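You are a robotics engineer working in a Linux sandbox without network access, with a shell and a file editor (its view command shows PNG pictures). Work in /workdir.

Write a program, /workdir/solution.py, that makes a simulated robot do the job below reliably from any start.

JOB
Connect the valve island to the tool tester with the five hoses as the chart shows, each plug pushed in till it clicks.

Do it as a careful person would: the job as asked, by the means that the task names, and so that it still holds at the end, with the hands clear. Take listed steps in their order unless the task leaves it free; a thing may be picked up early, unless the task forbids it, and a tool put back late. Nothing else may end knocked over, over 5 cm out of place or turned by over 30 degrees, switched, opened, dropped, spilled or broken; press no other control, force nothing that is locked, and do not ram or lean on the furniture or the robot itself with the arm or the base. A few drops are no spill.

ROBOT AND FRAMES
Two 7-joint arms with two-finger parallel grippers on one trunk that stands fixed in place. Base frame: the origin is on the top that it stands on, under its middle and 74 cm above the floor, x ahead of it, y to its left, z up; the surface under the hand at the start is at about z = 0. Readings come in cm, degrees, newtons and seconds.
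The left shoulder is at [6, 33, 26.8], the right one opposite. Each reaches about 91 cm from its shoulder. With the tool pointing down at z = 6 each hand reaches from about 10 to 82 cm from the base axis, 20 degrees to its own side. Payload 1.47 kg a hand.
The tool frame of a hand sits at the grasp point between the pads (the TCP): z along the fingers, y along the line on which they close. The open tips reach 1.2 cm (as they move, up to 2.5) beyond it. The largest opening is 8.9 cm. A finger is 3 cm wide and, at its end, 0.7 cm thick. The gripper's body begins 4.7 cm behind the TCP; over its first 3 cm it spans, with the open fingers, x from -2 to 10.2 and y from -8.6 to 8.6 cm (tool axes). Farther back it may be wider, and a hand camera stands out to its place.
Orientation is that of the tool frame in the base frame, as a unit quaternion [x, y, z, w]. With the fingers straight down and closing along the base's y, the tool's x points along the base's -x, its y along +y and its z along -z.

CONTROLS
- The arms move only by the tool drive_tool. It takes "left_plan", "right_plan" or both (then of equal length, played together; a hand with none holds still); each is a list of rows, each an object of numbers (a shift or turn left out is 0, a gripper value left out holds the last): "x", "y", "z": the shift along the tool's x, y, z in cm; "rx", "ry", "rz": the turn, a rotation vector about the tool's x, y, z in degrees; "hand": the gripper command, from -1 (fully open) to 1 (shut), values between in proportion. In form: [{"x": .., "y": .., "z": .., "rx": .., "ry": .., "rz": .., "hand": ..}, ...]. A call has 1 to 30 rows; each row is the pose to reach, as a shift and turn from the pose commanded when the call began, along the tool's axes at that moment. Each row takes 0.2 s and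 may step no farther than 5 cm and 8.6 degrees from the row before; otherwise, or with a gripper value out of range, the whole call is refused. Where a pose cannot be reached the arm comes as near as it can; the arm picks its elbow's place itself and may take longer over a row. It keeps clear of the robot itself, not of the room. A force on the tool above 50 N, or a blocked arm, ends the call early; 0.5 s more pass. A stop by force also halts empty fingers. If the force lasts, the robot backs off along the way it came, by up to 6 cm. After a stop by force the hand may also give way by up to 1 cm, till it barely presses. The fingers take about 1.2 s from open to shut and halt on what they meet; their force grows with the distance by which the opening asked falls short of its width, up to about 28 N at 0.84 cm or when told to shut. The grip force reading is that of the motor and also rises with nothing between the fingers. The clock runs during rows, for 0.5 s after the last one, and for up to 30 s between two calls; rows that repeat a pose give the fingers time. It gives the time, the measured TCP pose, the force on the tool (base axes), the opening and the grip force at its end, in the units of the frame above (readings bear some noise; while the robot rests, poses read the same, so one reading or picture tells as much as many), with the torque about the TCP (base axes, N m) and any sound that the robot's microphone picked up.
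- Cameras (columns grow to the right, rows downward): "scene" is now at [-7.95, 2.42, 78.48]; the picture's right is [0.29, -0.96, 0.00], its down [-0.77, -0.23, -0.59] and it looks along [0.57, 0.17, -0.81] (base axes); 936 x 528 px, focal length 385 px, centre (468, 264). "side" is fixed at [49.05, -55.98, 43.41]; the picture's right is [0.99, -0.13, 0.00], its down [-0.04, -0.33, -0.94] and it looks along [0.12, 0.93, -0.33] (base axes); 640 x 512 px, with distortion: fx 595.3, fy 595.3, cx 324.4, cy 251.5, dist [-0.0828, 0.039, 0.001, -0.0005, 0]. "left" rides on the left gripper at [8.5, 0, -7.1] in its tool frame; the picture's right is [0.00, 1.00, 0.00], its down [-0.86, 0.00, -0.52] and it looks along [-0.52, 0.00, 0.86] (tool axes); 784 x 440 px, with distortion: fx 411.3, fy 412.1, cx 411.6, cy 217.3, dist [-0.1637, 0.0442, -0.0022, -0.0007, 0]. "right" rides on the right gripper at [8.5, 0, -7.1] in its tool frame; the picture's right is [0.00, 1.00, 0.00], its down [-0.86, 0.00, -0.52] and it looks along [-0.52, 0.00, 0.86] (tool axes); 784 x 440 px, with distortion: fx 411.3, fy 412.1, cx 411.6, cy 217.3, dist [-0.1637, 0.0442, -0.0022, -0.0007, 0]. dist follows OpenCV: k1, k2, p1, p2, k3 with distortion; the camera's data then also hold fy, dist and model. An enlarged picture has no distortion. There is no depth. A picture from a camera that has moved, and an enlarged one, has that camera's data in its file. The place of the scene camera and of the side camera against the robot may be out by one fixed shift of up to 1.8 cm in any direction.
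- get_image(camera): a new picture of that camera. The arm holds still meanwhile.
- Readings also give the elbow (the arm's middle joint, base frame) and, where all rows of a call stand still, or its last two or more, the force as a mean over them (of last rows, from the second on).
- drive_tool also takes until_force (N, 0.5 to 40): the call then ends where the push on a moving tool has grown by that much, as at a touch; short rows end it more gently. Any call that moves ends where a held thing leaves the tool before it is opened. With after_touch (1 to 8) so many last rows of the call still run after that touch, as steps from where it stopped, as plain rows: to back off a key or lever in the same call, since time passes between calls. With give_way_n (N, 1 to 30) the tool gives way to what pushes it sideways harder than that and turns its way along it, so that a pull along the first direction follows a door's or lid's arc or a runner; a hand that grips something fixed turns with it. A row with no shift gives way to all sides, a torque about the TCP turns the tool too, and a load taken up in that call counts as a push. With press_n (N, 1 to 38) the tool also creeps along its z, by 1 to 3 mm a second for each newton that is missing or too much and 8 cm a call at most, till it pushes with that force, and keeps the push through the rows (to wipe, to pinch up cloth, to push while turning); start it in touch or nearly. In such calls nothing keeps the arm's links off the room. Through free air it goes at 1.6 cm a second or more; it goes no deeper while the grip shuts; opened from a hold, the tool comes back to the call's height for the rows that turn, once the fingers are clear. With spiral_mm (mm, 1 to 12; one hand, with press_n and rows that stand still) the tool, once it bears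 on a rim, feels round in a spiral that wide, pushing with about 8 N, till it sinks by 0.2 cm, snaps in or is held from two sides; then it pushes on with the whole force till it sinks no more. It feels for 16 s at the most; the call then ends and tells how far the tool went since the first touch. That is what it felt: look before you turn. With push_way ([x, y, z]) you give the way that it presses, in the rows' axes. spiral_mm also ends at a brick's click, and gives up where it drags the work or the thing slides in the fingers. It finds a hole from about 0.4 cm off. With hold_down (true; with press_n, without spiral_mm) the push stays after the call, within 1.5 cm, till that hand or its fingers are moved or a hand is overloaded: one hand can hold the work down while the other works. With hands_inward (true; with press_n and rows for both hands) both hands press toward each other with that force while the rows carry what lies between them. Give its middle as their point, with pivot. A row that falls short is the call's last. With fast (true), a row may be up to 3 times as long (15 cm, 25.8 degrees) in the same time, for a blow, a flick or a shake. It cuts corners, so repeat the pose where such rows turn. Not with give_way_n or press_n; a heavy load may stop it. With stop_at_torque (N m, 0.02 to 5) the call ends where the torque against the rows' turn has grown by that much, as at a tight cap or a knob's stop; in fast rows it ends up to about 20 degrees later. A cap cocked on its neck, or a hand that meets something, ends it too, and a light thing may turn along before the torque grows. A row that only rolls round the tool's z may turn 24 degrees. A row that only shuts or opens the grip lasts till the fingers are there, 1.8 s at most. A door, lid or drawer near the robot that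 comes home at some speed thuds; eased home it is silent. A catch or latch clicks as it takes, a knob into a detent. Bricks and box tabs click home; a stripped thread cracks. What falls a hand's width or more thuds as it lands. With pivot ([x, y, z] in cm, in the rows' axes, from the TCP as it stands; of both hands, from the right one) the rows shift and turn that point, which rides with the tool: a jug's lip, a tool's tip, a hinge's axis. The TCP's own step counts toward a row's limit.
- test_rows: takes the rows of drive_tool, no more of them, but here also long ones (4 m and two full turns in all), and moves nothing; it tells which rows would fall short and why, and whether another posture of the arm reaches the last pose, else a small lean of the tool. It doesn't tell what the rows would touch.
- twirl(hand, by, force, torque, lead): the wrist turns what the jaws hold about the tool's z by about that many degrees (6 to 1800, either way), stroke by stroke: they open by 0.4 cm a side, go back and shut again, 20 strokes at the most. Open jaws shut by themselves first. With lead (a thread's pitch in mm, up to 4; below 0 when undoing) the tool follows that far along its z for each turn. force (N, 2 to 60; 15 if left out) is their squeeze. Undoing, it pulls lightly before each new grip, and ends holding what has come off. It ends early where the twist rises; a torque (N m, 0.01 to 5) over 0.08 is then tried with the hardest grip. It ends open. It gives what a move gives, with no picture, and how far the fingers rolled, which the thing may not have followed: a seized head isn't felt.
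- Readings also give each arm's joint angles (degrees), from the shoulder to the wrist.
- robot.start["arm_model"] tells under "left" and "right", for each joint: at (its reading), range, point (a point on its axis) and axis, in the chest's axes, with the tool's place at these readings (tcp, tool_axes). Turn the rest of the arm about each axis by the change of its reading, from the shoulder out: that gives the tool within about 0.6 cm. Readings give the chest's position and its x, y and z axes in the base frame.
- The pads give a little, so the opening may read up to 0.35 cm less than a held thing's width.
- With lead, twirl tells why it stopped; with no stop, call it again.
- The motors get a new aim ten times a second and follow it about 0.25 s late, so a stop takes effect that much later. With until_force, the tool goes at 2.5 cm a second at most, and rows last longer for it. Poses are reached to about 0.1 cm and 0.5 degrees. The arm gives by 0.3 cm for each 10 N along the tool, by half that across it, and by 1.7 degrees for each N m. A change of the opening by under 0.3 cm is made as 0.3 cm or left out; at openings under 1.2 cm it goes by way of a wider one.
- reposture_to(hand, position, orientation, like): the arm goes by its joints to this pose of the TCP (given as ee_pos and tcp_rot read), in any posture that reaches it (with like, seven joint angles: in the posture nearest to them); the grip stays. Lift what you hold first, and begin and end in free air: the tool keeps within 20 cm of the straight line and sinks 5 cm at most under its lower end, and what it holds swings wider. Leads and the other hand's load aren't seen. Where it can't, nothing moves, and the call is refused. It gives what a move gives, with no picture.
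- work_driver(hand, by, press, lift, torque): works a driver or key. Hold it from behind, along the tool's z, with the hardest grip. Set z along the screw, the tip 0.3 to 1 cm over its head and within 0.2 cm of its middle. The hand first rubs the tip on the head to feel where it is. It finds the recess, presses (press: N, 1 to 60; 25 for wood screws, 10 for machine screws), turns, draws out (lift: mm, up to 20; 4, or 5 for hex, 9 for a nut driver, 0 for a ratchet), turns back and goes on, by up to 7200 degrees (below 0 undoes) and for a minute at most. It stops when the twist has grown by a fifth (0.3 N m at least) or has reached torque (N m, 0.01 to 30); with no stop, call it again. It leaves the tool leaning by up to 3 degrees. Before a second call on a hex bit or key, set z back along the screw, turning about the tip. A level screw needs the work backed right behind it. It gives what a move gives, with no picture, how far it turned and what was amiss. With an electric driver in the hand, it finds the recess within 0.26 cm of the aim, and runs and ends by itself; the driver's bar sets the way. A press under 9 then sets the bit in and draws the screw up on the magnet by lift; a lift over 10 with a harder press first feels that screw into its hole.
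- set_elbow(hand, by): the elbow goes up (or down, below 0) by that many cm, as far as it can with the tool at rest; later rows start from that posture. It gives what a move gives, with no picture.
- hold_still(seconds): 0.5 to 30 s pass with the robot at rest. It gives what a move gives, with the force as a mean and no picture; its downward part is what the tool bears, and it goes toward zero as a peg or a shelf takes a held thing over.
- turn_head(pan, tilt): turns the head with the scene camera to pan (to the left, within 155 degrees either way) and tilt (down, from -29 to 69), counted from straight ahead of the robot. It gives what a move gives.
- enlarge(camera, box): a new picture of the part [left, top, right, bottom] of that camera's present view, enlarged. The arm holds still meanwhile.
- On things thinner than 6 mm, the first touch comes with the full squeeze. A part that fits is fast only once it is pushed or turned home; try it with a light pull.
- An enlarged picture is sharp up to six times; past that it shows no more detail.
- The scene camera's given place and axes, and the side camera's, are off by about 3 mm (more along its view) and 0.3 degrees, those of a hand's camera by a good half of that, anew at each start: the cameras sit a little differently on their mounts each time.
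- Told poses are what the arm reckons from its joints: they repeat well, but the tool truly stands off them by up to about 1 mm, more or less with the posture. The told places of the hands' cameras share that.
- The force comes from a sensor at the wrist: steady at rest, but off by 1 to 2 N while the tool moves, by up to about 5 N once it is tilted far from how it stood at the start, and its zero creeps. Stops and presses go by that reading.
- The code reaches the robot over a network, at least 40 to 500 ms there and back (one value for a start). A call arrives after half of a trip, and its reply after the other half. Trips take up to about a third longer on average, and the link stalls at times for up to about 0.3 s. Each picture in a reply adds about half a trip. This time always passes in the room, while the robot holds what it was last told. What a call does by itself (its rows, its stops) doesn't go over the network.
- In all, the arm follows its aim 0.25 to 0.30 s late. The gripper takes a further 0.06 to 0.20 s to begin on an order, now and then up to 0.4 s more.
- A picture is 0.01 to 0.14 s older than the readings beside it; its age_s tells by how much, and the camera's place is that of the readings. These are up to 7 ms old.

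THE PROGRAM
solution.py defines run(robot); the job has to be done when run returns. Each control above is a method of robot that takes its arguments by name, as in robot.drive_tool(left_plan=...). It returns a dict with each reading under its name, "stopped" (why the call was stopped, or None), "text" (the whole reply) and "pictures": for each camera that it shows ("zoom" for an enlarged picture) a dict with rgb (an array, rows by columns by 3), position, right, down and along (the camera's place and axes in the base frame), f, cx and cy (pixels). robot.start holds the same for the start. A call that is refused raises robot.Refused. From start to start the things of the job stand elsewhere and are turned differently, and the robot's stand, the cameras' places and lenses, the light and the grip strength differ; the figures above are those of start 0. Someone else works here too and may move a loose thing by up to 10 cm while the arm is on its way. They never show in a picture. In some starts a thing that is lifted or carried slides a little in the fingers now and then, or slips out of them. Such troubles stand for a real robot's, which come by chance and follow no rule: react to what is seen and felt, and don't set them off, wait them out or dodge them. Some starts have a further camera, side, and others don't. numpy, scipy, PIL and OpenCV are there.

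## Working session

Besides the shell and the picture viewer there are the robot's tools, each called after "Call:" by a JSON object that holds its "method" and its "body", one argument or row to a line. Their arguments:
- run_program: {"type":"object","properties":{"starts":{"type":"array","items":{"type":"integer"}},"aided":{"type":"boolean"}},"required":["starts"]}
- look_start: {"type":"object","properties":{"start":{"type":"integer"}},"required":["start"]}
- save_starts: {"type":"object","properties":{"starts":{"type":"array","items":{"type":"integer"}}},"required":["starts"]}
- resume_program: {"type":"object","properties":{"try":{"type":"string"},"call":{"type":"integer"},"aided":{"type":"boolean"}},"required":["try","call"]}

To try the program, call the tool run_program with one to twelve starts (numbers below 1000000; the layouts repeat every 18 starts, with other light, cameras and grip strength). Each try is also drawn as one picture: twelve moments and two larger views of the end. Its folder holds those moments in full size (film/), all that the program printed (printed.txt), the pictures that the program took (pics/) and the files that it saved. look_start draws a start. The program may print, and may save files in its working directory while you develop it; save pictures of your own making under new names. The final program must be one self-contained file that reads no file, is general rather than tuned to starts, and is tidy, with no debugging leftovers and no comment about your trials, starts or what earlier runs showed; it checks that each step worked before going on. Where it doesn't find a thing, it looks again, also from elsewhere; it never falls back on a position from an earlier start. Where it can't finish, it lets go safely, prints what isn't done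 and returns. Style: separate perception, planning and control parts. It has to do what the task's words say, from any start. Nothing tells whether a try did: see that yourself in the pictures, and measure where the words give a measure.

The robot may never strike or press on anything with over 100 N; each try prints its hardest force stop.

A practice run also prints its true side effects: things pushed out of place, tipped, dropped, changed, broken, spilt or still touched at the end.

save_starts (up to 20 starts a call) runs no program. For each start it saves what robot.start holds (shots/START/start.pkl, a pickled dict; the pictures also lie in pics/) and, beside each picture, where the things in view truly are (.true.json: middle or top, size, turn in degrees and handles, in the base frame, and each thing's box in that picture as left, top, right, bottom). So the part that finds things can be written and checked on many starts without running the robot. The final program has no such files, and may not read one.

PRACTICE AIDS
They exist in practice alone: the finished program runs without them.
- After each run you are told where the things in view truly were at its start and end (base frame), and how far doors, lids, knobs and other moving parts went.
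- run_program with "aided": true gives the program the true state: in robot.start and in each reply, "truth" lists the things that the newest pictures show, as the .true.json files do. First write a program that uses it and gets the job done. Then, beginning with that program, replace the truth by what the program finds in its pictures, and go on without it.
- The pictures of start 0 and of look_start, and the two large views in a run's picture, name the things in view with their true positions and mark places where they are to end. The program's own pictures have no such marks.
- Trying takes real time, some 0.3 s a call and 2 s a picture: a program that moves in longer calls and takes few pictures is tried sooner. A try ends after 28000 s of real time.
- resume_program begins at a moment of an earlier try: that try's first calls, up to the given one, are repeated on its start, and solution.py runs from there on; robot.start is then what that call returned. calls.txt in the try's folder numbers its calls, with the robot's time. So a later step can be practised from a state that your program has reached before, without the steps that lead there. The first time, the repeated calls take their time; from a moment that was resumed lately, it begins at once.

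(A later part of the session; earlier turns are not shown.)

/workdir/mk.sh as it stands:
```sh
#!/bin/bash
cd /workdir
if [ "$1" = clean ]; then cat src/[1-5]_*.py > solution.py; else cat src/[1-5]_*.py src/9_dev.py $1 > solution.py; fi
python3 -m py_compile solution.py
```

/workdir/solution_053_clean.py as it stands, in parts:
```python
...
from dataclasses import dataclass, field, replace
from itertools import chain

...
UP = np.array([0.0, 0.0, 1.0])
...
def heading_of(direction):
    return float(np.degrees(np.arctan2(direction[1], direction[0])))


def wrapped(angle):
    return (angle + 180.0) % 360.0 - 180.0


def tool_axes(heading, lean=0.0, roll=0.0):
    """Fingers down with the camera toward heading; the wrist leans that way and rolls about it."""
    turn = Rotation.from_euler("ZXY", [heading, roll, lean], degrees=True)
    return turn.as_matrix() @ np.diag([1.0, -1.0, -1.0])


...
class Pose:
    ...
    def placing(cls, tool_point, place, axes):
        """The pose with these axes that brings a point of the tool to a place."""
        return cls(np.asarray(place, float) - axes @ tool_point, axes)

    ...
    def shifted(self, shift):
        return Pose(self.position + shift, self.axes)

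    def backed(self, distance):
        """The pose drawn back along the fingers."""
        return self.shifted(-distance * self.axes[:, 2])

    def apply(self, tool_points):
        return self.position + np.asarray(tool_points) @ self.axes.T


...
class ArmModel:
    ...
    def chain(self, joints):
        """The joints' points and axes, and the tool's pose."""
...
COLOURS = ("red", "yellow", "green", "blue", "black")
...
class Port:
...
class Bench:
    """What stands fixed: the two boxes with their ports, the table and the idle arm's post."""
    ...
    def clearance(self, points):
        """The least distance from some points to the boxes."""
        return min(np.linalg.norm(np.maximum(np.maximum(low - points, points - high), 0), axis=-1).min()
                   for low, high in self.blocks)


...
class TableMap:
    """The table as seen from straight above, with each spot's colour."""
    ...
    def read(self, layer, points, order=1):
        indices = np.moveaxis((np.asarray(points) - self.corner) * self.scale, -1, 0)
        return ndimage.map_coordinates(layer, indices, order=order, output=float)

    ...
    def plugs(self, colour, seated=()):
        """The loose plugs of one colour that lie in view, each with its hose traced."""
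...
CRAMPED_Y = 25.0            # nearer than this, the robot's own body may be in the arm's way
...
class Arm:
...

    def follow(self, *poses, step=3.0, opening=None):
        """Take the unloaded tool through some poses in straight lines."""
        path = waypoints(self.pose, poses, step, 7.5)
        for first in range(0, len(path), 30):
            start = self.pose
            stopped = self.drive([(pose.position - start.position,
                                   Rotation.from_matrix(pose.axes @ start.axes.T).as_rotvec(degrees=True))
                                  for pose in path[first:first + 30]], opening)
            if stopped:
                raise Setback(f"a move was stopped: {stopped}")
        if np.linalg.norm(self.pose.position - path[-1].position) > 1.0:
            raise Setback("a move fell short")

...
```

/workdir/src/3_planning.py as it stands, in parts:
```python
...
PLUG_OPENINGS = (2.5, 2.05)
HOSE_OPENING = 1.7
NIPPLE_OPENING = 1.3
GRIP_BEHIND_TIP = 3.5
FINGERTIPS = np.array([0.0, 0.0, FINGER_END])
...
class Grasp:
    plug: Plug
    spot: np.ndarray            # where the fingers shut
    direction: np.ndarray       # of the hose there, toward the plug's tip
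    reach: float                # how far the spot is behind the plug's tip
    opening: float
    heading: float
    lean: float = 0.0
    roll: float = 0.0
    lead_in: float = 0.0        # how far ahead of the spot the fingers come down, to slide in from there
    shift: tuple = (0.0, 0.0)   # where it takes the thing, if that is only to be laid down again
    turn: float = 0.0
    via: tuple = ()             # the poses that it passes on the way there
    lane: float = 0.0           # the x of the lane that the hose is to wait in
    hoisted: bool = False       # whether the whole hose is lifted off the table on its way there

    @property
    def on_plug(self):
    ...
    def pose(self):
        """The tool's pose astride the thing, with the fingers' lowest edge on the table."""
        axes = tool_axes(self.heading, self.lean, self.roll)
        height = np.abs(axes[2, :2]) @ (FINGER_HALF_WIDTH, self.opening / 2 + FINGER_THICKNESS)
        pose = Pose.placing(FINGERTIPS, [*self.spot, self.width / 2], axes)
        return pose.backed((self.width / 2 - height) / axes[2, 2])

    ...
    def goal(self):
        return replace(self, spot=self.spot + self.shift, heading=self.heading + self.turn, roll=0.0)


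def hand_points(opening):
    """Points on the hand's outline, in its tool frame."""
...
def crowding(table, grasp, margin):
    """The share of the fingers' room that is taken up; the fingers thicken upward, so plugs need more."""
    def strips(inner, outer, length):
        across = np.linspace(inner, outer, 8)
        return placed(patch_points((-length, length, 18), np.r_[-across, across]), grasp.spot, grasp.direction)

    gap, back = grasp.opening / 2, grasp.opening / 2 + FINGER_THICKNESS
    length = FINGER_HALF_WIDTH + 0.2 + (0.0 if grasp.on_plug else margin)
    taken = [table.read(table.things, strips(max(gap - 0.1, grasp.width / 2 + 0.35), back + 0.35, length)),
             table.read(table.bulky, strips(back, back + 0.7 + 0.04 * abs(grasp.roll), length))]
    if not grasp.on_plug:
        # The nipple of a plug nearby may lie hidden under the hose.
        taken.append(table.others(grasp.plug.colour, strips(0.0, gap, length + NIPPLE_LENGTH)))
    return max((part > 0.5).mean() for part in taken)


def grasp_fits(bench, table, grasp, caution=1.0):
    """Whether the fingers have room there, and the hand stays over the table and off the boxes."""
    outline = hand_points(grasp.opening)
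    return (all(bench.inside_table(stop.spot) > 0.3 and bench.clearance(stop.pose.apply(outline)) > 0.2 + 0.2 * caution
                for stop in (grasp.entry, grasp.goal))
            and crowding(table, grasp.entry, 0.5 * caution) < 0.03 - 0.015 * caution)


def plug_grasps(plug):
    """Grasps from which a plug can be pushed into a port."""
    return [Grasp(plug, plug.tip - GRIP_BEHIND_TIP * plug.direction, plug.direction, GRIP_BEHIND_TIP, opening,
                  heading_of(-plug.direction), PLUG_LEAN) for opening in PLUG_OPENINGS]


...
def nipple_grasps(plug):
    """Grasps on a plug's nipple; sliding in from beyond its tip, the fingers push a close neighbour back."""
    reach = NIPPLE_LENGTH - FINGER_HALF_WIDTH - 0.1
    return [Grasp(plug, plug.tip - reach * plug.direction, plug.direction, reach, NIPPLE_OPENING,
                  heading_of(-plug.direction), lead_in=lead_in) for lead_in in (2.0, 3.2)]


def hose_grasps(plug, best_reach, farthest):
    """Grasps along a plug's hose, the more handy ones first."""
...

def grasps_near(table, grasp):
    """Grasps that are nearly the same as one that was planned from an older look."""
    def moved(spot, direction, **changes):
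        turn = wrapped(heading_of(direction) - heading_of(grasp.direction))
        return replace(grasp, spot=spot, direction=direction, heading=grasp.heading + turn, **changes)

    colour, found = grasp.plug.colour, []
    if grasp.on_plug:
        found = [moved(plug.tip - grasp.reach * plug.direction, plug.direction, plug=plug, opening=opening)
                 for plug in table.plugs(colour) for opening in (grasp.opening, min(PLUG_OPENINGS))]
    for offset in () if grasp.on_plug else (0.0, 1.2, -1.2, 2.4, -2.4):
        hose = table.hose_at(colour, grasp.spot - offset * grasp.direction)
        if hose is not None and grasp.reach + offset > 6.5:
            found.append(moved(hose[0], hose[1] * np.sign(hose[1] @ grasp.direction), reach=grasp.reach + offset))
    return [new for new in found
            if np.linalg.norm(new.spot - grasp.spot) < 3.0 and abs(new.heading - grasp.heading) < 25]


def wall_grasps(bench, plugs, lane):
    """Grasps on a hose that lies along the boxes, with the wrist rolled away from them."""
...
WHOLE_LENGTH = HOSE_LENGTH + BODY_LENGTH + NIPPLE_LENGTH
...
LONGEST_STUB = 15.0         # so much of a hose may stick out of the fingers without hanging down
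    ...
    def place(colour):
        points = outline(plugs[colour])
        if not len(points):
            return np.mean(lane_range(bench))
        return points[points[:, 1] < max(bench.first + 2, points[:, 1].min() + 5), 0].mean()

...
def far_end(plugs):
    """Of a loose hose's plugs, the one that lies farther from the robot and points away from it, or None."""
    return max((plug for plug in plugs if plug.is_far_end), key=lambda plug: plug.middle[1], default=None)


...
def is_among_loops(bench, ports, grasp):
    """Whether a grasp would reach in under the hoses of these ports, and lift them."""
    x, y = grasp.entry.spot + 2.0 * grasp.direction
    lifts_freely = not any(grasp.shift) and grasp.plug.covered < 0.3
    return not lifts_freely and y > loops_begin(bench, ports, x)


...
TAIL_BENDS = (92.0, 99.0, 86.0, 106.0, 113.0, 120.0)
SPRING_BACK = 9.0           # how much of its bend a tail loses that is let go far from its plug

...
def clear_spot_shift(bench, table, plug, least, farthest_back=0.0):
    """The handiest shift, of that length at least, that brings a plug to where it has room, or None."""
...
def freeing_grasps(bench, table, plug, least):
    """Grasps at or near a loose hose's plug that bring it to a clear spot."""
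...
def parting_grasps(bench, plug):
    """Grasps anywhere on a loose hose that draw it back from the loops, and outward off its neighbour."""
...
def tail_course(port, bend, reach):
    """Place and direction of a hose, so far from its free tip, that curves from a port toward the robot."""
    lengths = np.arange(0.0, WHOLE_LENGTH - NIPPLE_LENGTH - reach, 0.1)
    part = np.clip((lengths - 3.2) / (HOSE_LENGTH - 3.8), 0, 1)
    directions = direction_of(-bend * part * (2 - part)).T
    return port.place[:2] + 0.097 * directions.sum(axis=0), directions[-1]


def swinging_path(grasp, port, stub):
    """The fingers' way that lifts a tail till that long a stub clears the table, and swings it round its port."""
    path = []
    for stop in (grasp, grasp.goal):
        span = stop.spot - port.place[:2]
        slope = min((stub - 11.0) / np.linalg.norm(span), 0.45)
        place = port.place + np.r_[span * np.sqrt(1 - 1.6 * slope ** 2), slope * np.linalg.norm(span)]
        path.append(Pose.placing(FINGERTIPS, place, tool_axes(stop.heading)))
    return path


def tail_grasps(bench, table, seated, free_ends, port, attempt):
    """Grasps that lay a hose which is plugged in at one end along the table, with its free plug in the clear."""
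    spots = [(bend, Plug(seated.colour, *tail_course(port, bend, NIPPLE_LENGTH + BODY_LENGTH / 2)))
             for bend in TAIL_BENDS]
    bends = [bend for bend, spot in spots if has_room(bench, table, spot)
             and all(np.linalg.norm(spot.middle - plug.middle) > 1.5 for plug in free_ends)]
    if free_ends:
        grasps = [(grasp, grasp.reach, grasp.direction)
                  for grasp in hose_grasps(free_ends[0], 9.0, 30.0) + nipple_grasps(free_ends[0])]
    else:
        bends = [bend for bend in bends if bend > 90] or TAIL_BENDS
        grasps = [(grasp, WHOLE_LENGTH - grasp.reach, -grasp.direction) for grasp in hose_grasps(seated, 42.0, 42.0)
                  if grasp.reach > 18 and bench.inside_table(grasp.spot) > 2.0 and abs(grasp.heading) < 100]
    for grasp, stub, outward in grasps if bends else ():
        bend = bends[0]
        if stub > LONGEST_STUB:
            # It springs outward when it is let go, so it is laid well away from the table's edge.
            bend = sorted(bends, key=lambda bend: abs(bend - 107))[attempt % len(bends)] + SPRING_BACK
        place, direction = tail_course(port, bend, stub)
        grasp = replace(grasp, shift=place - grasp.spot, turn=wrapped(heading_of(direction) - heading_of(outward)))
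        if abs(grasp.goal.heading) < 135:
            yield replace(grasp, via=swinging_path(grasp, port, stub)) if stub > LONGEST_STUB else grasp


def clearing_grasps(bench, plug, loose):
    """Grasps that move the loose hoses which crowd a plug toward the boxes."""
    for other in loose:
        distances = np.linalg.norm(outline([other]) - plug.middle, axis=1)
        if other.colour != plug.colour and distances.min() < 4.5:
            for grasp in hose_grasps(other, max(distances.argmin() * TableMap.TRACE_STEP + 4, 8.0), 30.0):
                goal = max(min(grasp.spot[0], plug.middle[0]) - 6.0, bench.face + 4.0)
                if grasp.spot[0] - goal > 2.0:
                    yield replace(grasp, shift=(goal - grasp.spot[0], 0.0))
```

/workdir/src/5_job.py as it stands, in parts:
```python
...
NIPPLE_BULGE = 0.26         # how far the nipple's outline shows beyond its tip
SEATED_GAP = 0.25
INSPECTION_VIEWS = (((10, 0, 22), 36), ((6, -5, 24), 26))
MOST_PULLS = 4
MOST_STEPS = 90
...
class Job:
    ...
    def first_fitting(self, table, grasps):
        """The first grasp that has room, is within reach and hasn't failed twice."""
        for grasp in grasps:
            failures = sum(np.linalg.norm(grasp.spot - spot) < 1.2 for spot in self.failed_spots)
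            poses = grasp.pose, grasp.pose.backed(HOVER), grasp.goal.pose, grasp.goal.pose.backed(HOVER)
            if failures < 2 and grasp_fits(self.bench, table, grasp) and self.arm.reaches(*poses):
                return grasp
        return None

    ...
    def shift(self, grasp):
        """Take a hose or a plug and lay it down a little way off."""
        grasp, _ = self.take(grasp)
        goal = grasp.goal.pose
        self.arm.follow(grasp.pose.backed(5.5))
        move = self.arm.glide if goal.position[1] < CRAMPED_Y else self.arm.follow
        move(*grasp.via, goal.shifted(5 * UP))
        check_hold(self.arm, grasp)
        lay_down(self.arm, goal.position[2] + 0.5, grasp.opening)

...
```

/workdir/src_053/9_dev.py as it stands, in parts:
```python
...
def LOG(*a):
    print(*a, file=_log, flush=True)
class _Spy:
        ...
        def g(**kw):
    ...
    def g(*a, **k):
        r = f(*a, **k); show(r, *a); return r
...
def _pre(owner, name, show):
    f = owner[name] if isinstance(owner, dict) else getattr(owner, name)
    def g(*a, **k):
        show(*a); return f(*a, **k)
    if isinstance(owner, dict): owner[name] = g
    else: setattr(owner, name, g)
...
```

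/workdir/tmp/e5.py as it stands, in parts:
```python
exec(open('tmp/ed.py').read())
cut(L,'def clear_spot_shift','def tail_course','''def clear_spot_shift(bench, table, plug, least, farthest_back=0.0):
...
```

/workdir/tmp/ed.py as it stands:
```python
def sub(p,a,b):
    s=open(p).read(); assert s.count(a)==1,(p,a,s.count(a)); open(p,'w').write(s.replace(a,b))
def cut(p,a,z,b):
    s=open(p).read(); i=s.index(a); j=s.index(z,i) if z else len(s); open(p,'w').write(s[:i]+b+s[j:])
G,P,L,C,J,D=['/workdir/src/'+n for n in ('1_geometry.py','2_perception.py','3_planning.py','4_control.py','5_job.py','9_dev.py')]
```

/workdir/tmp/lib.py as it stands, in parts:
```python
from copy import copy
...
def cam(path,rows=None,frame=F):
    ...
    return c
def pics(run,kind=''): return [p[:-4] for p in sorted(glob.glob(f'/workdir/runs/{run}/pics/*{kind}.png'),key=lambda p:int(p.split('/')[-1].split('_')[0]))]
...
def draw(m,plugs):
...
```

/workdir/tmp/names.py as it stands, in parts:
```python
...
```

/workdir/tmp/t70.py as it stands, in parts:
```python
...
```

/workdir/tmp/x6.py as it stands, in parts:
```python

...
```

View /workdir/tmp/s.jpg

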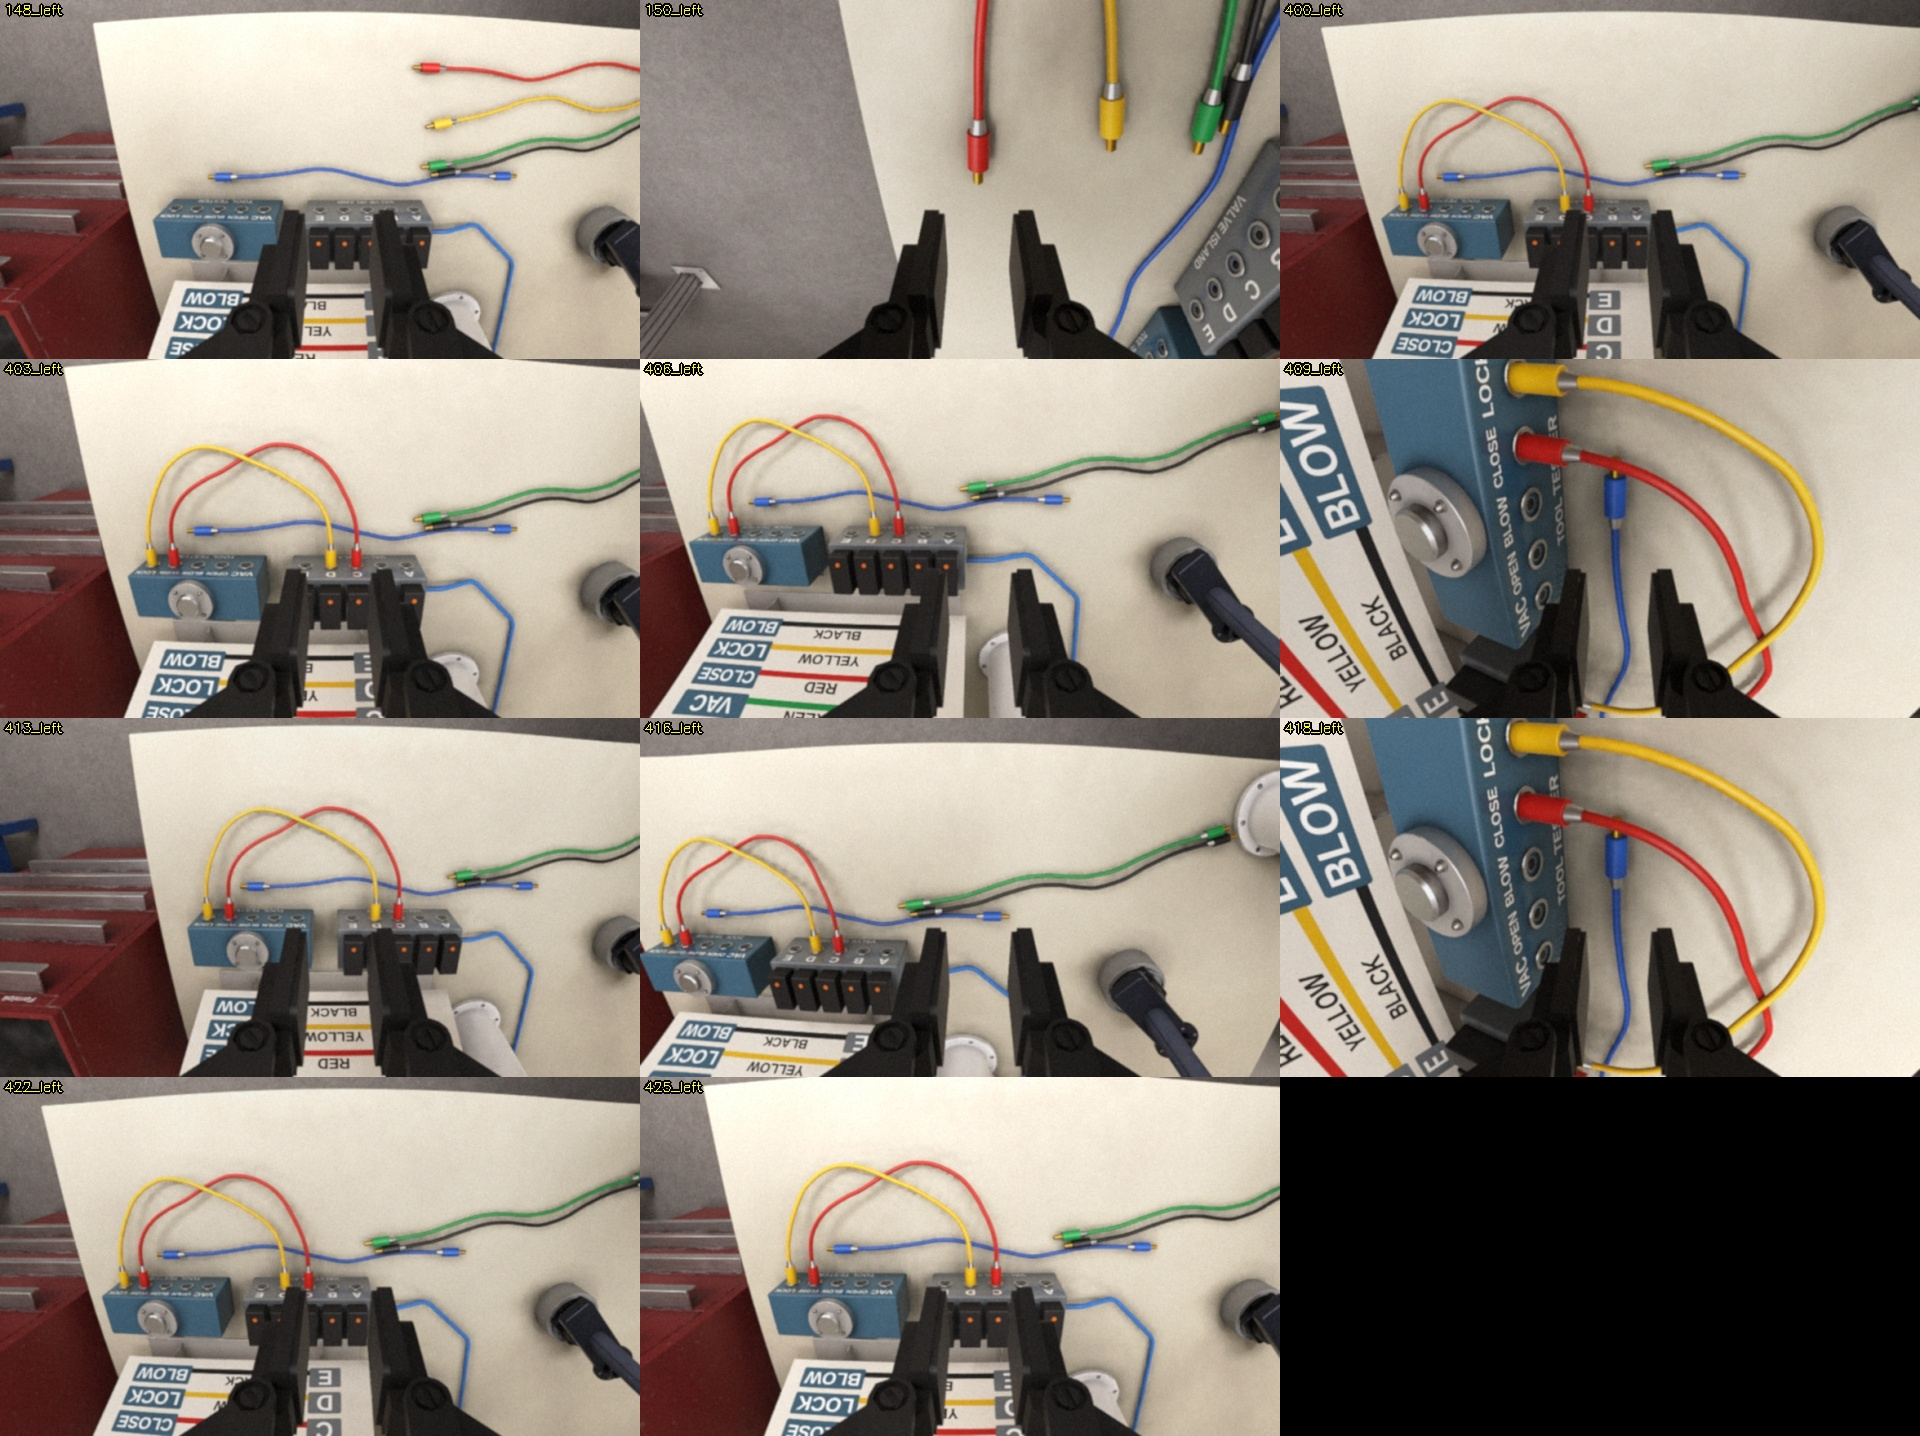

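```bash
cd /workdir && cat > tmp/t71.py <<'E'
from dataclasses import replace
exec(open('/workdir/tmp/lib.py').read())
exec(open('/workdir/src/3_planning.py').read())
R='/workdir/runs/055_start203258/pics/'
rows=[[Port(np.array([6.8,y0+3.59*i,4.25])) for i in range(5)] for y0 in (38.29,61.32)]
b=Bench(rows,np.array([27.6,-19,0]));b.front,b.end=35.23,86.8
conn={b.ports[i] for i in (2,3,8,9)}
def why(t,g,caution=1.0):
    o=hand_points(g.opening)
    return (round(float(min(b.clearance(s.pose.apply(o)) for s in (g.entry,g.goal))),2),round(float(crowding(t,g.entry,0.5*caution)),3),bool(is_among_loops(b,conn,g)))
for n in (400,406,416):
    c=cam(R+f'{n}_left',rows=270)
    t=TableMap(c,b,(b.face-6,c.position[1]-46),(42,96),10)
    pl={k:t.plugs(k) for k in range(5) if COLOURS[k] in('green','blue','black')}
    cv2.imwrite(f'/workdir/tmp/m{n}.png',draw(t,sum(pl.values(),[])))
    for k,ps in pl.items():
        print(n,COLOURS[k],[(p.middle,round(heading_of(p.direction)),len(p.hose)) for p in ps])
        p=far_end(ps)
        if p is None or COLOURS[k]=='blue':continue
        print('  plug',[why(t,g) for g in plug_grasps(p)],'nip',[why(t,g) for g in nipple_grasps(p)],clear_spot_shift(b,t,p,1.0))
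        print('  hose',sorted([(why(t,g)[1],round(g.reach)) for g in hose_grasps(p,16,40)])[:6])
c=cam(R+'153_left',rows=270) if glob.glob(R+'153_left*') else None
print([p[-8:] for p in pics('055_start203258') if 165<int(p.split('/')[-1][:3])<200])
E
python3 tmp/t71.py
```

```text
400 green [(array([12.93, 34.06]), 100, 96)]
  plug [(1.94, 0.358, False), (1.94, 0.372, False)] nip [(0.0, 0.0, False), (0.0, 0.014, False)] [ 3. -0.]
  hose [(0.073, 30), (0.073, 30), (0.08, 31), (0.08, 31), (0.087, 29), (0.087, 29)]
400 blue [(array([10.95, 68.25]), 90, 103), (array([11.13, 22.82]), -90, 103)]
400 black [(array([11.9 , 32.32]), 99, 92)]
  plug [(3.42, 0.139, False), (3.42, 0.191, False)] nip [(0.0, 0.194, False), (0.0, 0.198, False)] [5. 2.]
  hose [(0.094, 29), (0.094, 29), (0.094, 30), (0.094, 30), (0.097, 27), (0.097, 27)]
406 green [(array([24.35, -9.58]), -72, 103), (array([12.9 , 34.08]), 99, 103)]
  plug [(1.83, 0.382, False), (1.83, 0.361, False)] nip [(0.0, 0.0, False), (0.0, 0.003, False)] [3. 3.]
  hose [(0.09, 31), (0.09, 31), (0.097, 30), (0.097, 30), (0.101, 29), (0.101, 29)]
406 blue [(array([11.1 , 22.99]), -90, 103), (array([10.9 , 68.38]), 91, 103)]
406 black [(array([11.72, 32.44]), 100, 105)]
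  plug [(3.17, 0.17, False), (3.17, 0.212, False)] nip [(0.0, 0.201, False), (0.0, 0.194, False)] [5. 3.]
  hose [(0.09, 29), (0.09, 29), (0.097, 17), (0.097, 17), (0.097, 30), (0.097, 30)]
416 green [(array([24.43, -9.64]), -72, 103), (array([12.98, 34.03]), 99, 102)]
  plug [(1.91, 0.427, False), (1.91, 0.424, False)] nip [(0.0, 0.0, False), (0.0, 0.01, False)] [ 4. -0.]
  hose [(0.097, 31), (0.097, 31), (0.101, 11), (0.101, 11), (0.101, 30), (0.101, 30)]
416 blue [(array([11.18, 23.09]), -90, 103), (array([10.95, 68.38]), 91, 103)]
416 black [(array([ 23.43, -10.87]), -73, 103), (array([11.9 , 32.43]), 98, 104)]
  plug [(3.25, 0.142, False), (3.25, 0.194, False)] nip [(0.0, 0.243, False), (0.0, 0.181, False)] [5. 3.]
  hose [(0.094, 27), (0.094, 27), (0.097, 27), (0.097, 27), (0.097, 29), (0.097, 29)]
['183_left', '185_left', '190_left', '192_left']
```

```bash
cd /workdir && cat >> tmp/t71.py <<'E'
print('----')
c=cam(R+'183_left',rows=270)
t=TableMap(c,b,(b.face-6,c.position[1]-46),(42,96),10)
g=next(g for g in wall_grasps(b,t.plugs(COLOURS.index('blue')),10.3) if grasp_fits(b,t,g));print(g.spot,g.heading,g.roll,g.opening,why(t,g))
for n in (185,192):
    c=cam(R+f'{n}_left',rows=270);print(c.position)
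    t2=TableMap(c,b,g.spot-9,(18,18),22)
    print([(x.opening,why(t2,x,0)) for x in grasps_near(t2,g)])
    cv2.imwrite(f'/workdir/tmp/m{n}.png',np.hstack([cv2.resize(draw(t2,[]),(440,440)),cv2.imread(R+f'{n}_left.png')]))
E
python3 tmp/t71.py | sed -n '/----/,$p'
```

```text
----
[11.13 22.99] -91.0 -0.0 2.3 (7.9, 0.007, False)
[11.19 14.45 19.51]
[(2.3, (7.69, 0.087, False)), (2.05, (7.69, 0.073, False))]
[27.88 52.59 19.5 ]
[]
```

View /workdir/tmp/m185.png

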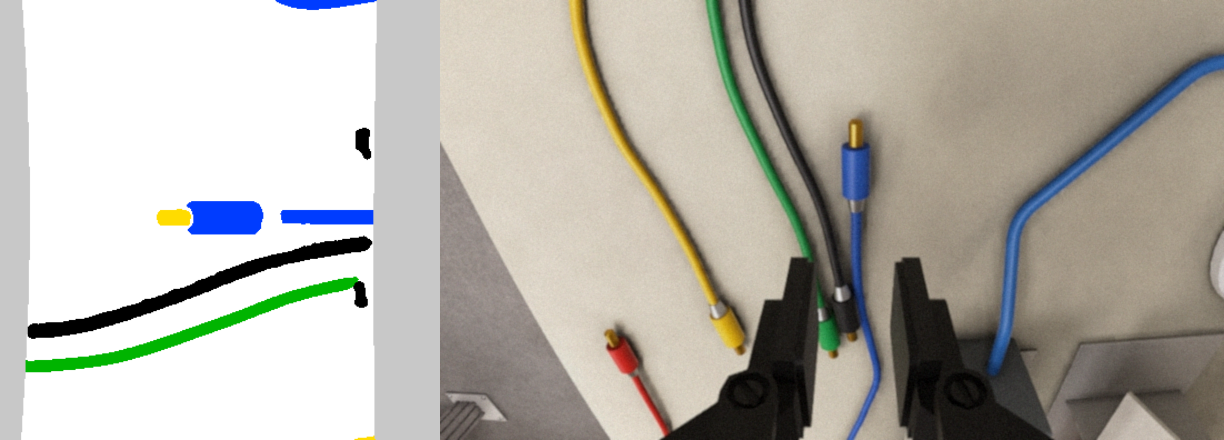

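```bash
cd /workdir && python3 - <<'E'
exec(open('tmp/ed.py').read())
cut(L,'def swinging_path(','def tail_grasps(','''def swinging_path(grasp, port, stub):
    """The fingers' way that lifts a tail till that long a stub clears the table, and swings it round its port."""
    path = []
    for stop in (grasp, grasp.goal):
        span = stop.spot - port.place[:2]
        length = np.linalg.norm(span)
        bending = length - STIFF_LENGTH
        rise = min(stub - 11.0, 0.55 * bending)
        level = STIFF_LENGTH + np.sqrt(bending ** 2 - 1.6 * rise ** 2) - 1.0
        path.append(Pose.placing(FINGERTIPS, port.place + np.r_[span * level / length, rise], tool_axes(stop.heading)))
    return path


''')
sub(L,"SPRING_BACK = 9.0 ","STIFF_LENGTH = 6.0          # of a tail between its port and the fingers: its plug, and the part that they hold\nTAIL_SLACK = 3.0\nSPRING_BACK = 9.0 ")
sub(L,"""        grasps = [(grasp, WHOLE_LENGTH - grasp.reach, -grasp.direction) for grasp in hose_grasps(seated, 42.0, 42.0)
""","""        grasps = [(grasp, WHOLE_LENGTH - grasp.reach + TAIL_SLACK, -grasp.direction)
                  for grasp in hose_grasps(seated, 42.0, 42.0)
""")
sub(J,"""        self.arm.follow(grasp.pose.backed(5.5))
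        move = self.arm.glide if goal.position[1] < CRAMPED_Y else self.arm.follow
        move(*grasp.via, goal.shifted(5 * UP))
""","""        if grasp.via:
            self.arm.follow(*grasp.via, goal.shifted(5 * UP), until_force=SAFE_PULL)
        else:
            self.arm.follow(grasp.pose.backed(5.5))
            move = self.arm.glide if goal.position[1] < CRAMPED_Y else self.arm.follow
            move(goal.shifted(5 * UP))
""")
sub(J,"SEATED_GAP = 0.25\n","SEATED_GAP = 0.25\nSAFE_PULL = 7.0             # a seated plug bears that much\n")
sub(C,"def follow(self, *poses, step=3.0, opening=None):","def follow(self, *poses, step=3.0, **options):")
sub(C,"for pose in path[first:first + 30]], opening)","for pose in path[first:first + 30]], **options)")
# tight grasps
sub(L,"HOSE_OPENING = 1.7\nNIPPLE_OPENING = 1.3\n","HOSE_OPENING = 1.7\nNARROW_OPENING = 1.3\n")
sub(L,"    lead_in: float = 0.0 ","    leeway: float = 0.35        # the room that it asks for beside the fingers\n    lead_in: float = 0.0 ")
sub(L,"back + 0.35, length)),","back + grasp.leeway, length)),")
sub(L,"""    return [Grasp(plug, plug.tip - reach * plug.direction, plug.direction, reach, NIPPLE_OPENING,
                  heading_of(-plug.direction), lead_in=lead_in) for lead_in in (2.0, 3.2)]
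""","""    heading = heading_of(-plug.direction)
    return [Grasp(plug, plug.tip - reach * plug.direction, plug.direction, reach, NARROW_OPENING, heading,
                  roll=roll * np.sign(heading), lead_in=lead_in) for roll in (0, 10) for lead_in in (2.0, 3.2)]
""")
sub(L,'''def grasps_near(''','''def with_tight_ones(grasps):
    """Some grasps, and after them those on a hose once more, with the fingers squeezed in beside a neighbour."""
    roomy, again = tee(grasps)
    return chain(roomy, (replace(grasp, opening=NARROW_OPENING, leeway=0.0) for grasp in again if not grasp.on_plug))


def grasps_near(''')
sub(G,"from itertools import chain","from itertools import chain, tee")
sub(J,"""        for grasp in grasps:
            failures""","""        for grasp in with_tight_ones(grasps) if self.setbacks > 1 else grasps:
            failures""")
E
grep -n "follow(.*,.*)" src/*.py | grep -v "step=\|opening=" | cut -c1-160; ./mk.sh tmp/x6.py; python3 tmp/names.py; awk 'length>120' src/[1-5]*.py
cat >> tmp/t71.py <<'E'
print('====')
from itertools import chain,tee
for n in (400,403,406,413,416):
    c=cam(R+f'{n}_left',rows=270)
    t=TableMap(c,b,(b.face-6,c.position[1]-46),(42,96),10)
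    for k in ('green','black'):
        p=far_end(t.plugs(COLOURS.index(k)))
        gs=[g for g in with_tight_ones(chain(plug_grasps(p),freeing_grasps(b,t,p,1.0),parting_grasps(b,p))) if grasp_fits(b,t,g)]
        print(n,k,[(round(g.reach,1),g.opening,g.roll,np.round(g.shift).tolist()) for g in gs][:5])
E
python3 tmp/t71.py | sed -n '/====/,$p'; python3 tmp/t70.py | grep '^  '
```

```text
src/4_control.py:128:                self.follow(goal.shifted([2.0, max(CRAMPED_Y - pose.position[1], 0), 0.0]))
src/5_job.py:196:            self.arm.follow(*grasp.via, goal.shifted(5 * UP), until_force=SAFE_PULL)
src/5_job.py:264:                arm.follow(path[-2].shifted([*shift, 0.0]))
src/5_job.py:285:            arm.follow(Pose.placing(now, aim + (standoff, 0, 0), axes))
undefined set()
unused []
====
400 green [(np.float64(11.4), 1.3, 0.0, [3.0, 0.0]), (np.float64(12.2), 1.3, 0.0, [3.0, 0.0]), (np.float64(13.0), 1.3, 0.0, [3.0, 0.0]), (np.float64(13.8), 1.3, 0.0, [3.0, 0.0]), (np.float64(14.7), 1.3, 0.0, [3.0, 0.0])]
400 black [(np.float64(13.8), 1.3, 0.0, [5.0, 2.0]), (np.float64(14.7), 1.3, 0.0, [5.0, 2.0]), (np.float64(15.5), 1.3, 0.0, [5.0, 2.0]), (np.float64(16.3), 1.3, 0.0, [5.0, 2.0]), (np.float64(13.8), 1.3, 0.0, [5.0, 2.0])]
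403 green [(-0.3, 1.3, np.float64(-10.0), [4.0, -0.0]), (-0.3, 1.3, np.float64(-10.0), [4.0, -0.0]), (np.float64(9.9), 1.3, 0.0, [4.0, 0.0]), (np.float64(10.6), 1.3, 0.0, [4.0, 0.0]), (np.float64(11.4), 1.3, 0.0, [4.0, 0.0])]
403 black [(np.float64(13.8), 1.3, 0.0, [5.0, 3.0]), (np.float64(14.7), 1.3, 0.0, [5.0, 3.0]), (np.float64(15.5), 1.3, 0.0, [5.0, 3.0]), (np.float64(16.3), 1.3, 0.0, [5.0, 3.0]), (np.float64(13.8), 1.3, 0.0, [5.0, 3.0])]
406 green [(-0.3, 1.3, np.float64(-10.0), [3.0, 3.0]), (np.float64(11.5), 1.3, 0.0, [3.0, 3.0]), (np.float64(12.3), 1.3, 0.0, [3.0, 3.0]), (np.float64(13.0), 1.3, 0.0, [3.0, 3.0]), (np.float64(13.8), 1.3, 0.0, [3.0, 3.0])]
406 black [(np.float64(13.8), 1.3, 0.0, [5.0, 3.0]), (np.float64(14.7), 1.3, 0.0, [5.0, 3.0]), (np.float64(15.4), 1.3, 0.0, [5.0, 3.0]), (np.float64(16.2), 1.3, 0.0, [5.0, 3.0]), (np.float64(13.8), 1.3, 0.0, [5.0, 3.0])]
413 green [(-0.3, 1.3, np.float64(-10.0), [4.0, -0.0]), (np.float64(8.3), 1.3, 0.0, [4.0, 0.0]), (np.float64(9.9), 1.3, 0.0, [4.0, 0.0]), (np.float64(10.7), 1.3, 0.0, [4.0, 0.0]), (np.float64(11.5), 1.3, 0.0, [4.0, 0.0])]
413 black [(np.float64(13.8), 1.3, 0.0, [5.0, 3.0]), (np.float64(14.7), 1.3, 0.0, [5.0, 3.0]), (np.float64(15.5), 1.3, 0.0, [5.0, 3.0]), (np.float64(13.8), 1.3, 0.0, [5.0, 3.0]), (np.float64(14.7), 1.3, 0.0, [5.0, 3.0])]
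416 green [(-0.3, 1.3, np.float64(-10.0), [4.0, -0.0]), (np.float64(10.7), 1.3, 0.0, [4.0, 0.0]), (np.float64(11.5), 1.3, 0.0, [4.0, 0.0]), (np.float64(12.3), 1.3, 0.0, [4.0, 0.0]), (np.float64(13.0), 1.3, 0.0, [4.0, 0.0])]
416 black [(np.float64(13.8), 1.3, 0.0, [5.0, 3.0]), (np.float64(14.7), 1.3, 0.0, [5.0, 3.0]), (np.float64(15.4), 1.3, 0.0, [5.0, 3.0]), (np.float64(16.2), 1.3, 0.0, [5.0, 3.0]), (np.float64(13.8), 1.3, 0.0, [5.0, 3.0])]
   [24.06 45.26] 18.650000000000006 87.24969949599299 [-5.1  0.2] -19.856502479532054 [18.96 45.46] [array([21.93, 47.8 , 14.35]), array([17.02, 48.7 , 14.35])]
   [32.54 61.93] 29.85 -18.500037894073607 [-11.11 -10.97] -74.94478163610472 [21.42 50.96] [array([25.88, 63.04, 17.92]), array([17.7 , 54.78, 15.17])]
   [32.65 61.73] 29.85 -14.500190470015697 [-11.23 -10.78] -78.94462906016264 [21.42 50.96] [array([25.96, 62.9 , 18.  ]), array([17.7 , 54.78, 15.17])]
   [32.45 59.01] 30.650000000000002 -26.750623655381474 [-11.09  -8.83] -68.83840026437161 [21.36 50.18] [array([25.81, 60.88, 18.23]), array([17.64, 54.21, 15.45])]
   [32.64 58.94] 30.650000000000002 -26.25042376169292 [-11.28  -8.76] -69.33860015806016 [21.36 50.18] [array([25.94, 60.83, 18.34]), array([17.64, 54.21, 15.45])]
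```

```bash
cd /workdir && python3 - <<'E'
exec(open('tmp/ed.py').read())
sub(L,"""        grasps = [(grasp, WHOLE_LENGTH - grasp.reach + TAIL_SLACK, -grasp.direction)
                  for grasp in hose_grasps(seated, 42.0, 42.0)
""","""        grasps = [(grasp, WHOLE_LENGTH - grasp.reach, -grasp.direction) for grasp in hose_grasps(seated, 42.0, 42.0)
""")
cut(L,"    for grasp, stub, outward in grasps if bends else ():","def clearing_grasps(",'''    for grasp, stub, outward in grasps if bends else ():
        if stub > LONGEST_STUB:
            # It springs outward when it is let go, so it is laid well away from the table's edge.
            bend = sorted(bends, key=lambda bend: abs(bend - 107))[attempt % len(bends)]
            place, direction = tail_course(port, bend + SPRING_BACK, stub)
            place += TAIL_SLACK * (port.place[:2] - place)
        else:
            place, direction = tail_course(port, bends[0], stub)
        grasp = replace(grasp, shift=place - grasp.spot, turn=wrapped(heading_of(direction) - heading_of(outward)))
        if abs(grasp.goal.heading) < 135:
            yield replace(grasp, via=swinging_path(grasp, port, stub)) if stub > LONGEST_STUB else grasp


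''')
sub(L,"TAIL_SLACK = 3.0\n","TAIL_SLACK = 0.12           # as a share of that part of it\n")
E
sed -n '/^TAIL_BENDS/,/^def has_room/p' src/3_planning.py; python3 tmp/t70.py | grep '^  '
cat >> tmp/x6.py <<'E'
_pre(Job, 'take', lambda j, g: g.leeway == 0 and LOG('## TIGHT'))
E
./mk.sh tmp/x6.py; python3 tmp/names.py
```

```text
TAIL_BENDS = (92.0, 99.0, 86.0, 106.0, 113.0, 120.0)
STIFF_LENGTH = 6.0          # of a tail between its port and the fingers: its plug, and the part that they hold
TAIL_SLACK = 0.12           # as a share of that part of it
SPRING_BACK = 9.0           # how much of its bend a tail loses that is let go far from its plug


def has_room(bench, table, plug):
   [24.06 45.26] 18.650000000000006 87.24969949599299 [-6.59  2.7 ] -19.856502479532054 [17.46 47.96] [array([21.93, 47.8 , 14.35]), array([15.19, 51.76, 14.35])]
   [32.54 61.93] 29.85 -18.500037894073607 [-13.24 -11.67] -82.55409233569321 [19.3  50.26] [array([27.07, 62.85, 16.85]), array([16.12, 54.24, 14.68])]
   [32.65 61.73] 29.85 -14.500190470015697 [-13.35 -11.48] -86.55393975975112 [19.3  50.26] [array([27.22, 62.68, 16.85]), array([16.12, 54.24, 14.68])]
   [32.45 59.01] 30.650000000000002 -26.750623655381474 [-13.3   -9.42] -76.13392495572964 [19.16 49.59] [array([27.97, 60.27, 16.05]), array([16.01, 53.74, 14.93])]
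   [32.64 58.94] 30.650000000000002 -26.25042376169292 [-13.49  -9.35] -76.63412484941819 [19.16 49.59] [array([28.2 , 60.19, 16.05]), array([16.01, 53.74, 14.93])]
undefined set()
unused []
```

```bash
cd /workdir && sed -i 's/^TAIL_SLACK = 0.12 .*/TAIL_SLACK = 0.12           # the share of that span by which a swung tail is kept slack/' src/3_planning.py && cat >> tmp/x6.py <<'E'
_hg,_ng=hose_grasps,nipple_grasps
def hose_grasps(*a): return [replace(g,opening=NARROW_OPENING,leeway=0.0) for g in _hg(*a)]
def nipple_grasps(p): return _ng(p)[2:]
E
./mk.sh tmp/x6.py
```

```text
(no output)
```

Call:
{"method": "run_program", "body": {
  "starts": [203258,652723,324269,956849]
}}

```text
start 203258: the program ran to its end; ended at 964 s after 700 calls; force stops 0; side effects: none; picture: runs/056_start203258/film.png
truly, at the start (base frame, cm): blue hose middle [40.0, 24.6, 0.4]; blue hose plug middle [24.0, 8.3, 0.7], turned 135.0 degrees; blue hose plug middle [56.1, 40.8, 0.7], turned 135.0 degrees; green hose middle [42.2, 20.0, 0.4]; green hose plug middle [26.8, 3.1, 0.7], turned -43.0 degrees; green hose plug middle [57.7, 36.7, 0.7], turned 137.0 degrees; red hose middle [63.8, 17.6, 0.4]; red hose plug middle [47.7, 1.5, 0.7], turned 135.0 degrees; red hose plug middle [80.1, 33.7, 0.7], turned 135.0 degrees; yellow hose middle [51.6, 16.2, 0.6]; yellow hose plug middle [35.2, 0.4, 0.7], turned 132.0 degrees; yellow hose plug middle [66.1, 33.5, 0.7], turned 134.0 degrees; black hose middle [57.5, 20.5, 0.5]; black hose plug middle [43.2, 2.7, 0.7], turned -40.0 degrees; black hose plug middle [73.6, 36.7, 0.7], turned -49.0 degrees; air line chart middle [31.6, 49.0, 16.8], turned 45.0 degrees
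truly, at the end (base frame, cm): blue hose middle [48.9, 23.3, 2.6]; blue hose plug middle [32.7, 21.5, 4.2], turned 49.0 degrees; blue hose plug middle [51.4, 40.3, 4.2], turned 125.0 degrees; green hose middle [50.8, 23.5, 3.0]; green hose plug middle [35.2, 24.1, 4.2], turned -135.0 degrees; green hose plug middle [48.9, 37.8, 4.2], turned 36.0 degrees; red hose middle [53.9, 28.4, 2.4]; red hose plug middle [37.8, 26.6, 4.1], turned 54.0 degrees; red hose plug middle [56.5, 45.4, 4.2], turned 57.0 degrees; yellow hose middle [56.5, 30.8, 2.9]; yellow hose plug middle [40.3, 29.2, 4.1], turned 64.0 degrees; yellow hose plug middle [59.1, 47.9, 4.2], turned 48.0 degrees; black hose middle [56.0, 28.3, 3.0]; black hose plug middle [42.8, 31.7, 4.1], turned 50.0 degrees; black hose plug middle [54.0, 42.9, 4.2], turned 49.0 degrees; air line chart middle [31.6, 49.0, 16.8], turned 45.0 degrees
All five hoses are connected as the chart shows.

start 652723: the program ran to its end; ended at 921 s after 560 calls; force stops 0; side effects: none; picture: runs/056_start652723/film.png
truly, at the start (base frame, cm): blue hose middle [57.1, 26.9, 0.4]; blue hose plug middle [41.2, 10.4, 0.7], turned -47.0 degrees; blue hose plug middle [72.9, 43.4, 0.7], turned 135.0 degrees; green hose middle [52.8, 33.1, 0.4]; green hose plug middle [36.8, 17.1, 0.7], turned 140.0 degrees; green hose plug middle [69.6, 48.4, 0.7], turned -43.0 degrees; red hose middle [64.8, 22.2, 0.4]; red hose plug middle [49.2, 5.5, 0.7], turned 137.0 degrees; red hose plug middle [80.5, 38.8, 0.7], turned 137.0 degrees; yellow hose middle [56.1, 36.0, 0.7]; yellow hose plug middle [45.2, 15.9, 0.8], turned -35.0 degrees; yellow hose plug middle [68.4, 55.3, 0.7], turned -35.0 degrees; black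 hose middle [59.9, 24.6, 0.4]; black hose plug middle [44.4, 7.9, 0.7], turned -43.0 degrees; black hose plug middle [75.6, 41.3, 0.7], turned 137.0 degrees; air line chart middle [30.2, 54.0, 16.8], turned 65.0 degrees
truly, at the end (base frame, cm): blue hose middle [56.8, 31.2, 2.7]; blue hose plug middle [39.7, 28.6, 4.2], turned -131.0 degrees; blue hose plug middle [58.5, 47.4, 4.2], turned -138.0 degrees; green hose middle [32.1, 18.5, 0.5]; green hose plug middle [17.6, 0.8, 0.8], turned -69.0 degrees; green hose plug middle [48.5, 34.2, 0.8], turned -44.0 degrees; red hose middle [61.8, 36.4, 2.2]; red hose plug middle [44.8, 33.7, 4.2], turned 33.0 degrees; red hose plug middle [63.6, 52.5, 4.2], turned -135.0 degrees; yellow hose middle [77.9, 37.2, -0.1]; yellow hose plug middle [85.1, 24.2, -14.3], turned -45.0 degrees; yellow hose plug middle [66.2, 55.0, 4.2], turned -133.0 degrees; black hose middle [64.4, 37.0, 2.2]; black hose plug middle [49.9, 38.8, 4.2], turned 16.0 degrees; black hose plug middle [61.1, 50.0, 4.2], turned -134.0 degrees
Not done (the yellow hose's free end can't be reached). Hoses not connected at both ends: yellow, green.

start 324269: the program ran to its end; ended at 1045 s after 681 calls; force stops 0; side effects: none; picture: runs/056_start324269/film.png
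truly, at the start (base frame, cm): blue hose middle [47.4, 25.3, 0.6]; blue hose plug middle [35.0, 6.1, 0.7], turned 141.0 degrees; blue hose plug middle [57.1, 45.9, 0.8], turned 134.0 degrees; green hose middle [52.9, 38.0, 0.4]; green hose plug middle [38.8, 20.1, 0.7], turned -39.0 degrees; green hose plug middle [67.2, 55.8, 0.7], turned -37.0 degrees; red hose middle [59.1, 19.6, 0.4]; red hose plug middle [42.8, 3.5, 0.7], turned 134.0 degrees; red hose plug middle [75.5, 35.4, 0.7], turned 134.0 degrees; yellow hose middle [49.5, 28.4, 0.4]; yellow hose plug middle [33.4, 12.2, 0.7], turned -42.0 degrees; yellow hose plug middle [65.8, 44.3, 0.7], turned -43.0 degrees; black hose middle [62.8, 27.8, 0.4]; black hose plug middle [46.6, 11.6, 0.7], turned -45.0 degrees; black hose plug middle [79.2, 43.7, 0.7], turned 135.0 degrees; air line chart middle [34.2, 57.8, 16.8], turned 29.0 degrees
truly, at the end (base frame, cm): blue hose middle [52.4, 26.9, 2.4]; blue hose plug middle [36.2, 25.1, 4.1], turned 52.0 degrees; blue hose plug middle [55.0, 43.8, 4.2], turned 57.0 degrees; green hose middle [53.0, 25.8, 2.8]; green hose plug middle [38.7, 27.6, 4.1], turned 57.0 degrees; green hose plug middle [52.4, 41.3, 4.1], turned 60.0 degrees; red hose middle [58.3, 32.8, 2.0]; red hose plug middle [41.3, 30.2, 4.2], turned -102.0 degrees; red hose plug middle [60.0, 48.9, 4.2], turned -132.0 degrees; yellow hose middle [60.2, 34.4, 3.0]; yellow hose plug middle [43.9, 32.7, 4.1], turned 59.0 degrees; yellow hose plug middle [62.6, 51.5, 4.2], turned 46.0 degrees; black hose middle [59.5, 31.8, 2.9]; black hose plug middle [46.4, 35.2, 4.1], turned 50.0 degrees; black hose plug middle [57.6, 46.4, 4.2], turned 51.0 degrees; air line chart middle [34.2, 57.8,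 16.8], turned 29.0 degrees
All five hoses are connected as the chart shows.

start 956849: the program ran to its end; ended at 1226 s after 704 calls; force stops 0; side effects: none; picture: runs/056_start956849/film.png
truly, at the start (base frame, cm): blue hose middle [48.3, 28.4, 0.6]; blue hose plug middle [37.9, 8.0, 0.7], turned 151.0 degrees; blue hose plug middle [59.3, 48.5, 0.7], turned 147.0 degrees; green hose middle [52.4, 35.4, 0.4]; green hose plug middle [37.4, 18.4, 0.7], turned 142.0 degrees; green hose plug middle [68.5, 51.5, 0.7], turned 136.0 degrees; red hose middle [62.2, 20.6, 0.4]; red hose plug middle [47.1, 3.4, 0.7], turned 138.0 degrees; red hose plug middle [77.4, 37.6, 0.7], turned 138.0 degrees; yellow hose middle [54.9, 32.7, 0.5]; yellow hose plug middle [38.5, 16.8, 0.8], turned 155.0 degrees; yellow hose plug middle [70.8, 49.1, 0.7], turned 138.0 degrees; black hose middle [60.0, 26.1, 0.4]; black hose plug middle [44.6, 9.2, 0.7], turned -43.0 degrees; black hose plug middle [75.5, 42.8, 0.7], turned 137.0 degrees; air line chart middle [31.2, 54.9, 16.8], turned 63.0 degrees
truly, at the end (base frame, cm): blue hose middle [52.6, 26.8, 3.6]; blue hose plug middle [36.2, 25.0, 4.1], turned 52.0 degrees; blue hose plug middle [55.0, 43.9, 4.1], turned 74.0 degrees; green hose middle [52.8, 25.8, 2.9]; green hose plug middle [38.7, 27.6, 4.2], turned 45.0 degrees; green hose plug middle [52.4, 41.3, 4.2], turned -138.0 degrees; red hose middle [58.3, 32.8, 2.3]; red hose plug middle [41.3, 30.2, 4.2], turned -121.0 degrees; red hose plug middle [60.1, 48.9, 4.2], turned -134.0 degrees; yellow hose middle [60.2, 34.3, 3.3]; yellow hose plug middle [43.9, 32.7, 4.1], turned -148.0 degrees; yellow hose plug middle [62.6, 51.5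, 4.2], turned 46.0 degrees; black hose middle [59.5, 31.9, 2.4]; black hose plug middle [46.4, 35.2, 4.1], turned 52.0 degrees; black hose plug middle [57.5, 46.4, 4.1], turned 56.0 degrees; air line chart middle [31.2, 54.9, 16.8], turned 63.0 degrees
All five hoses are connected as the chart shows.
```

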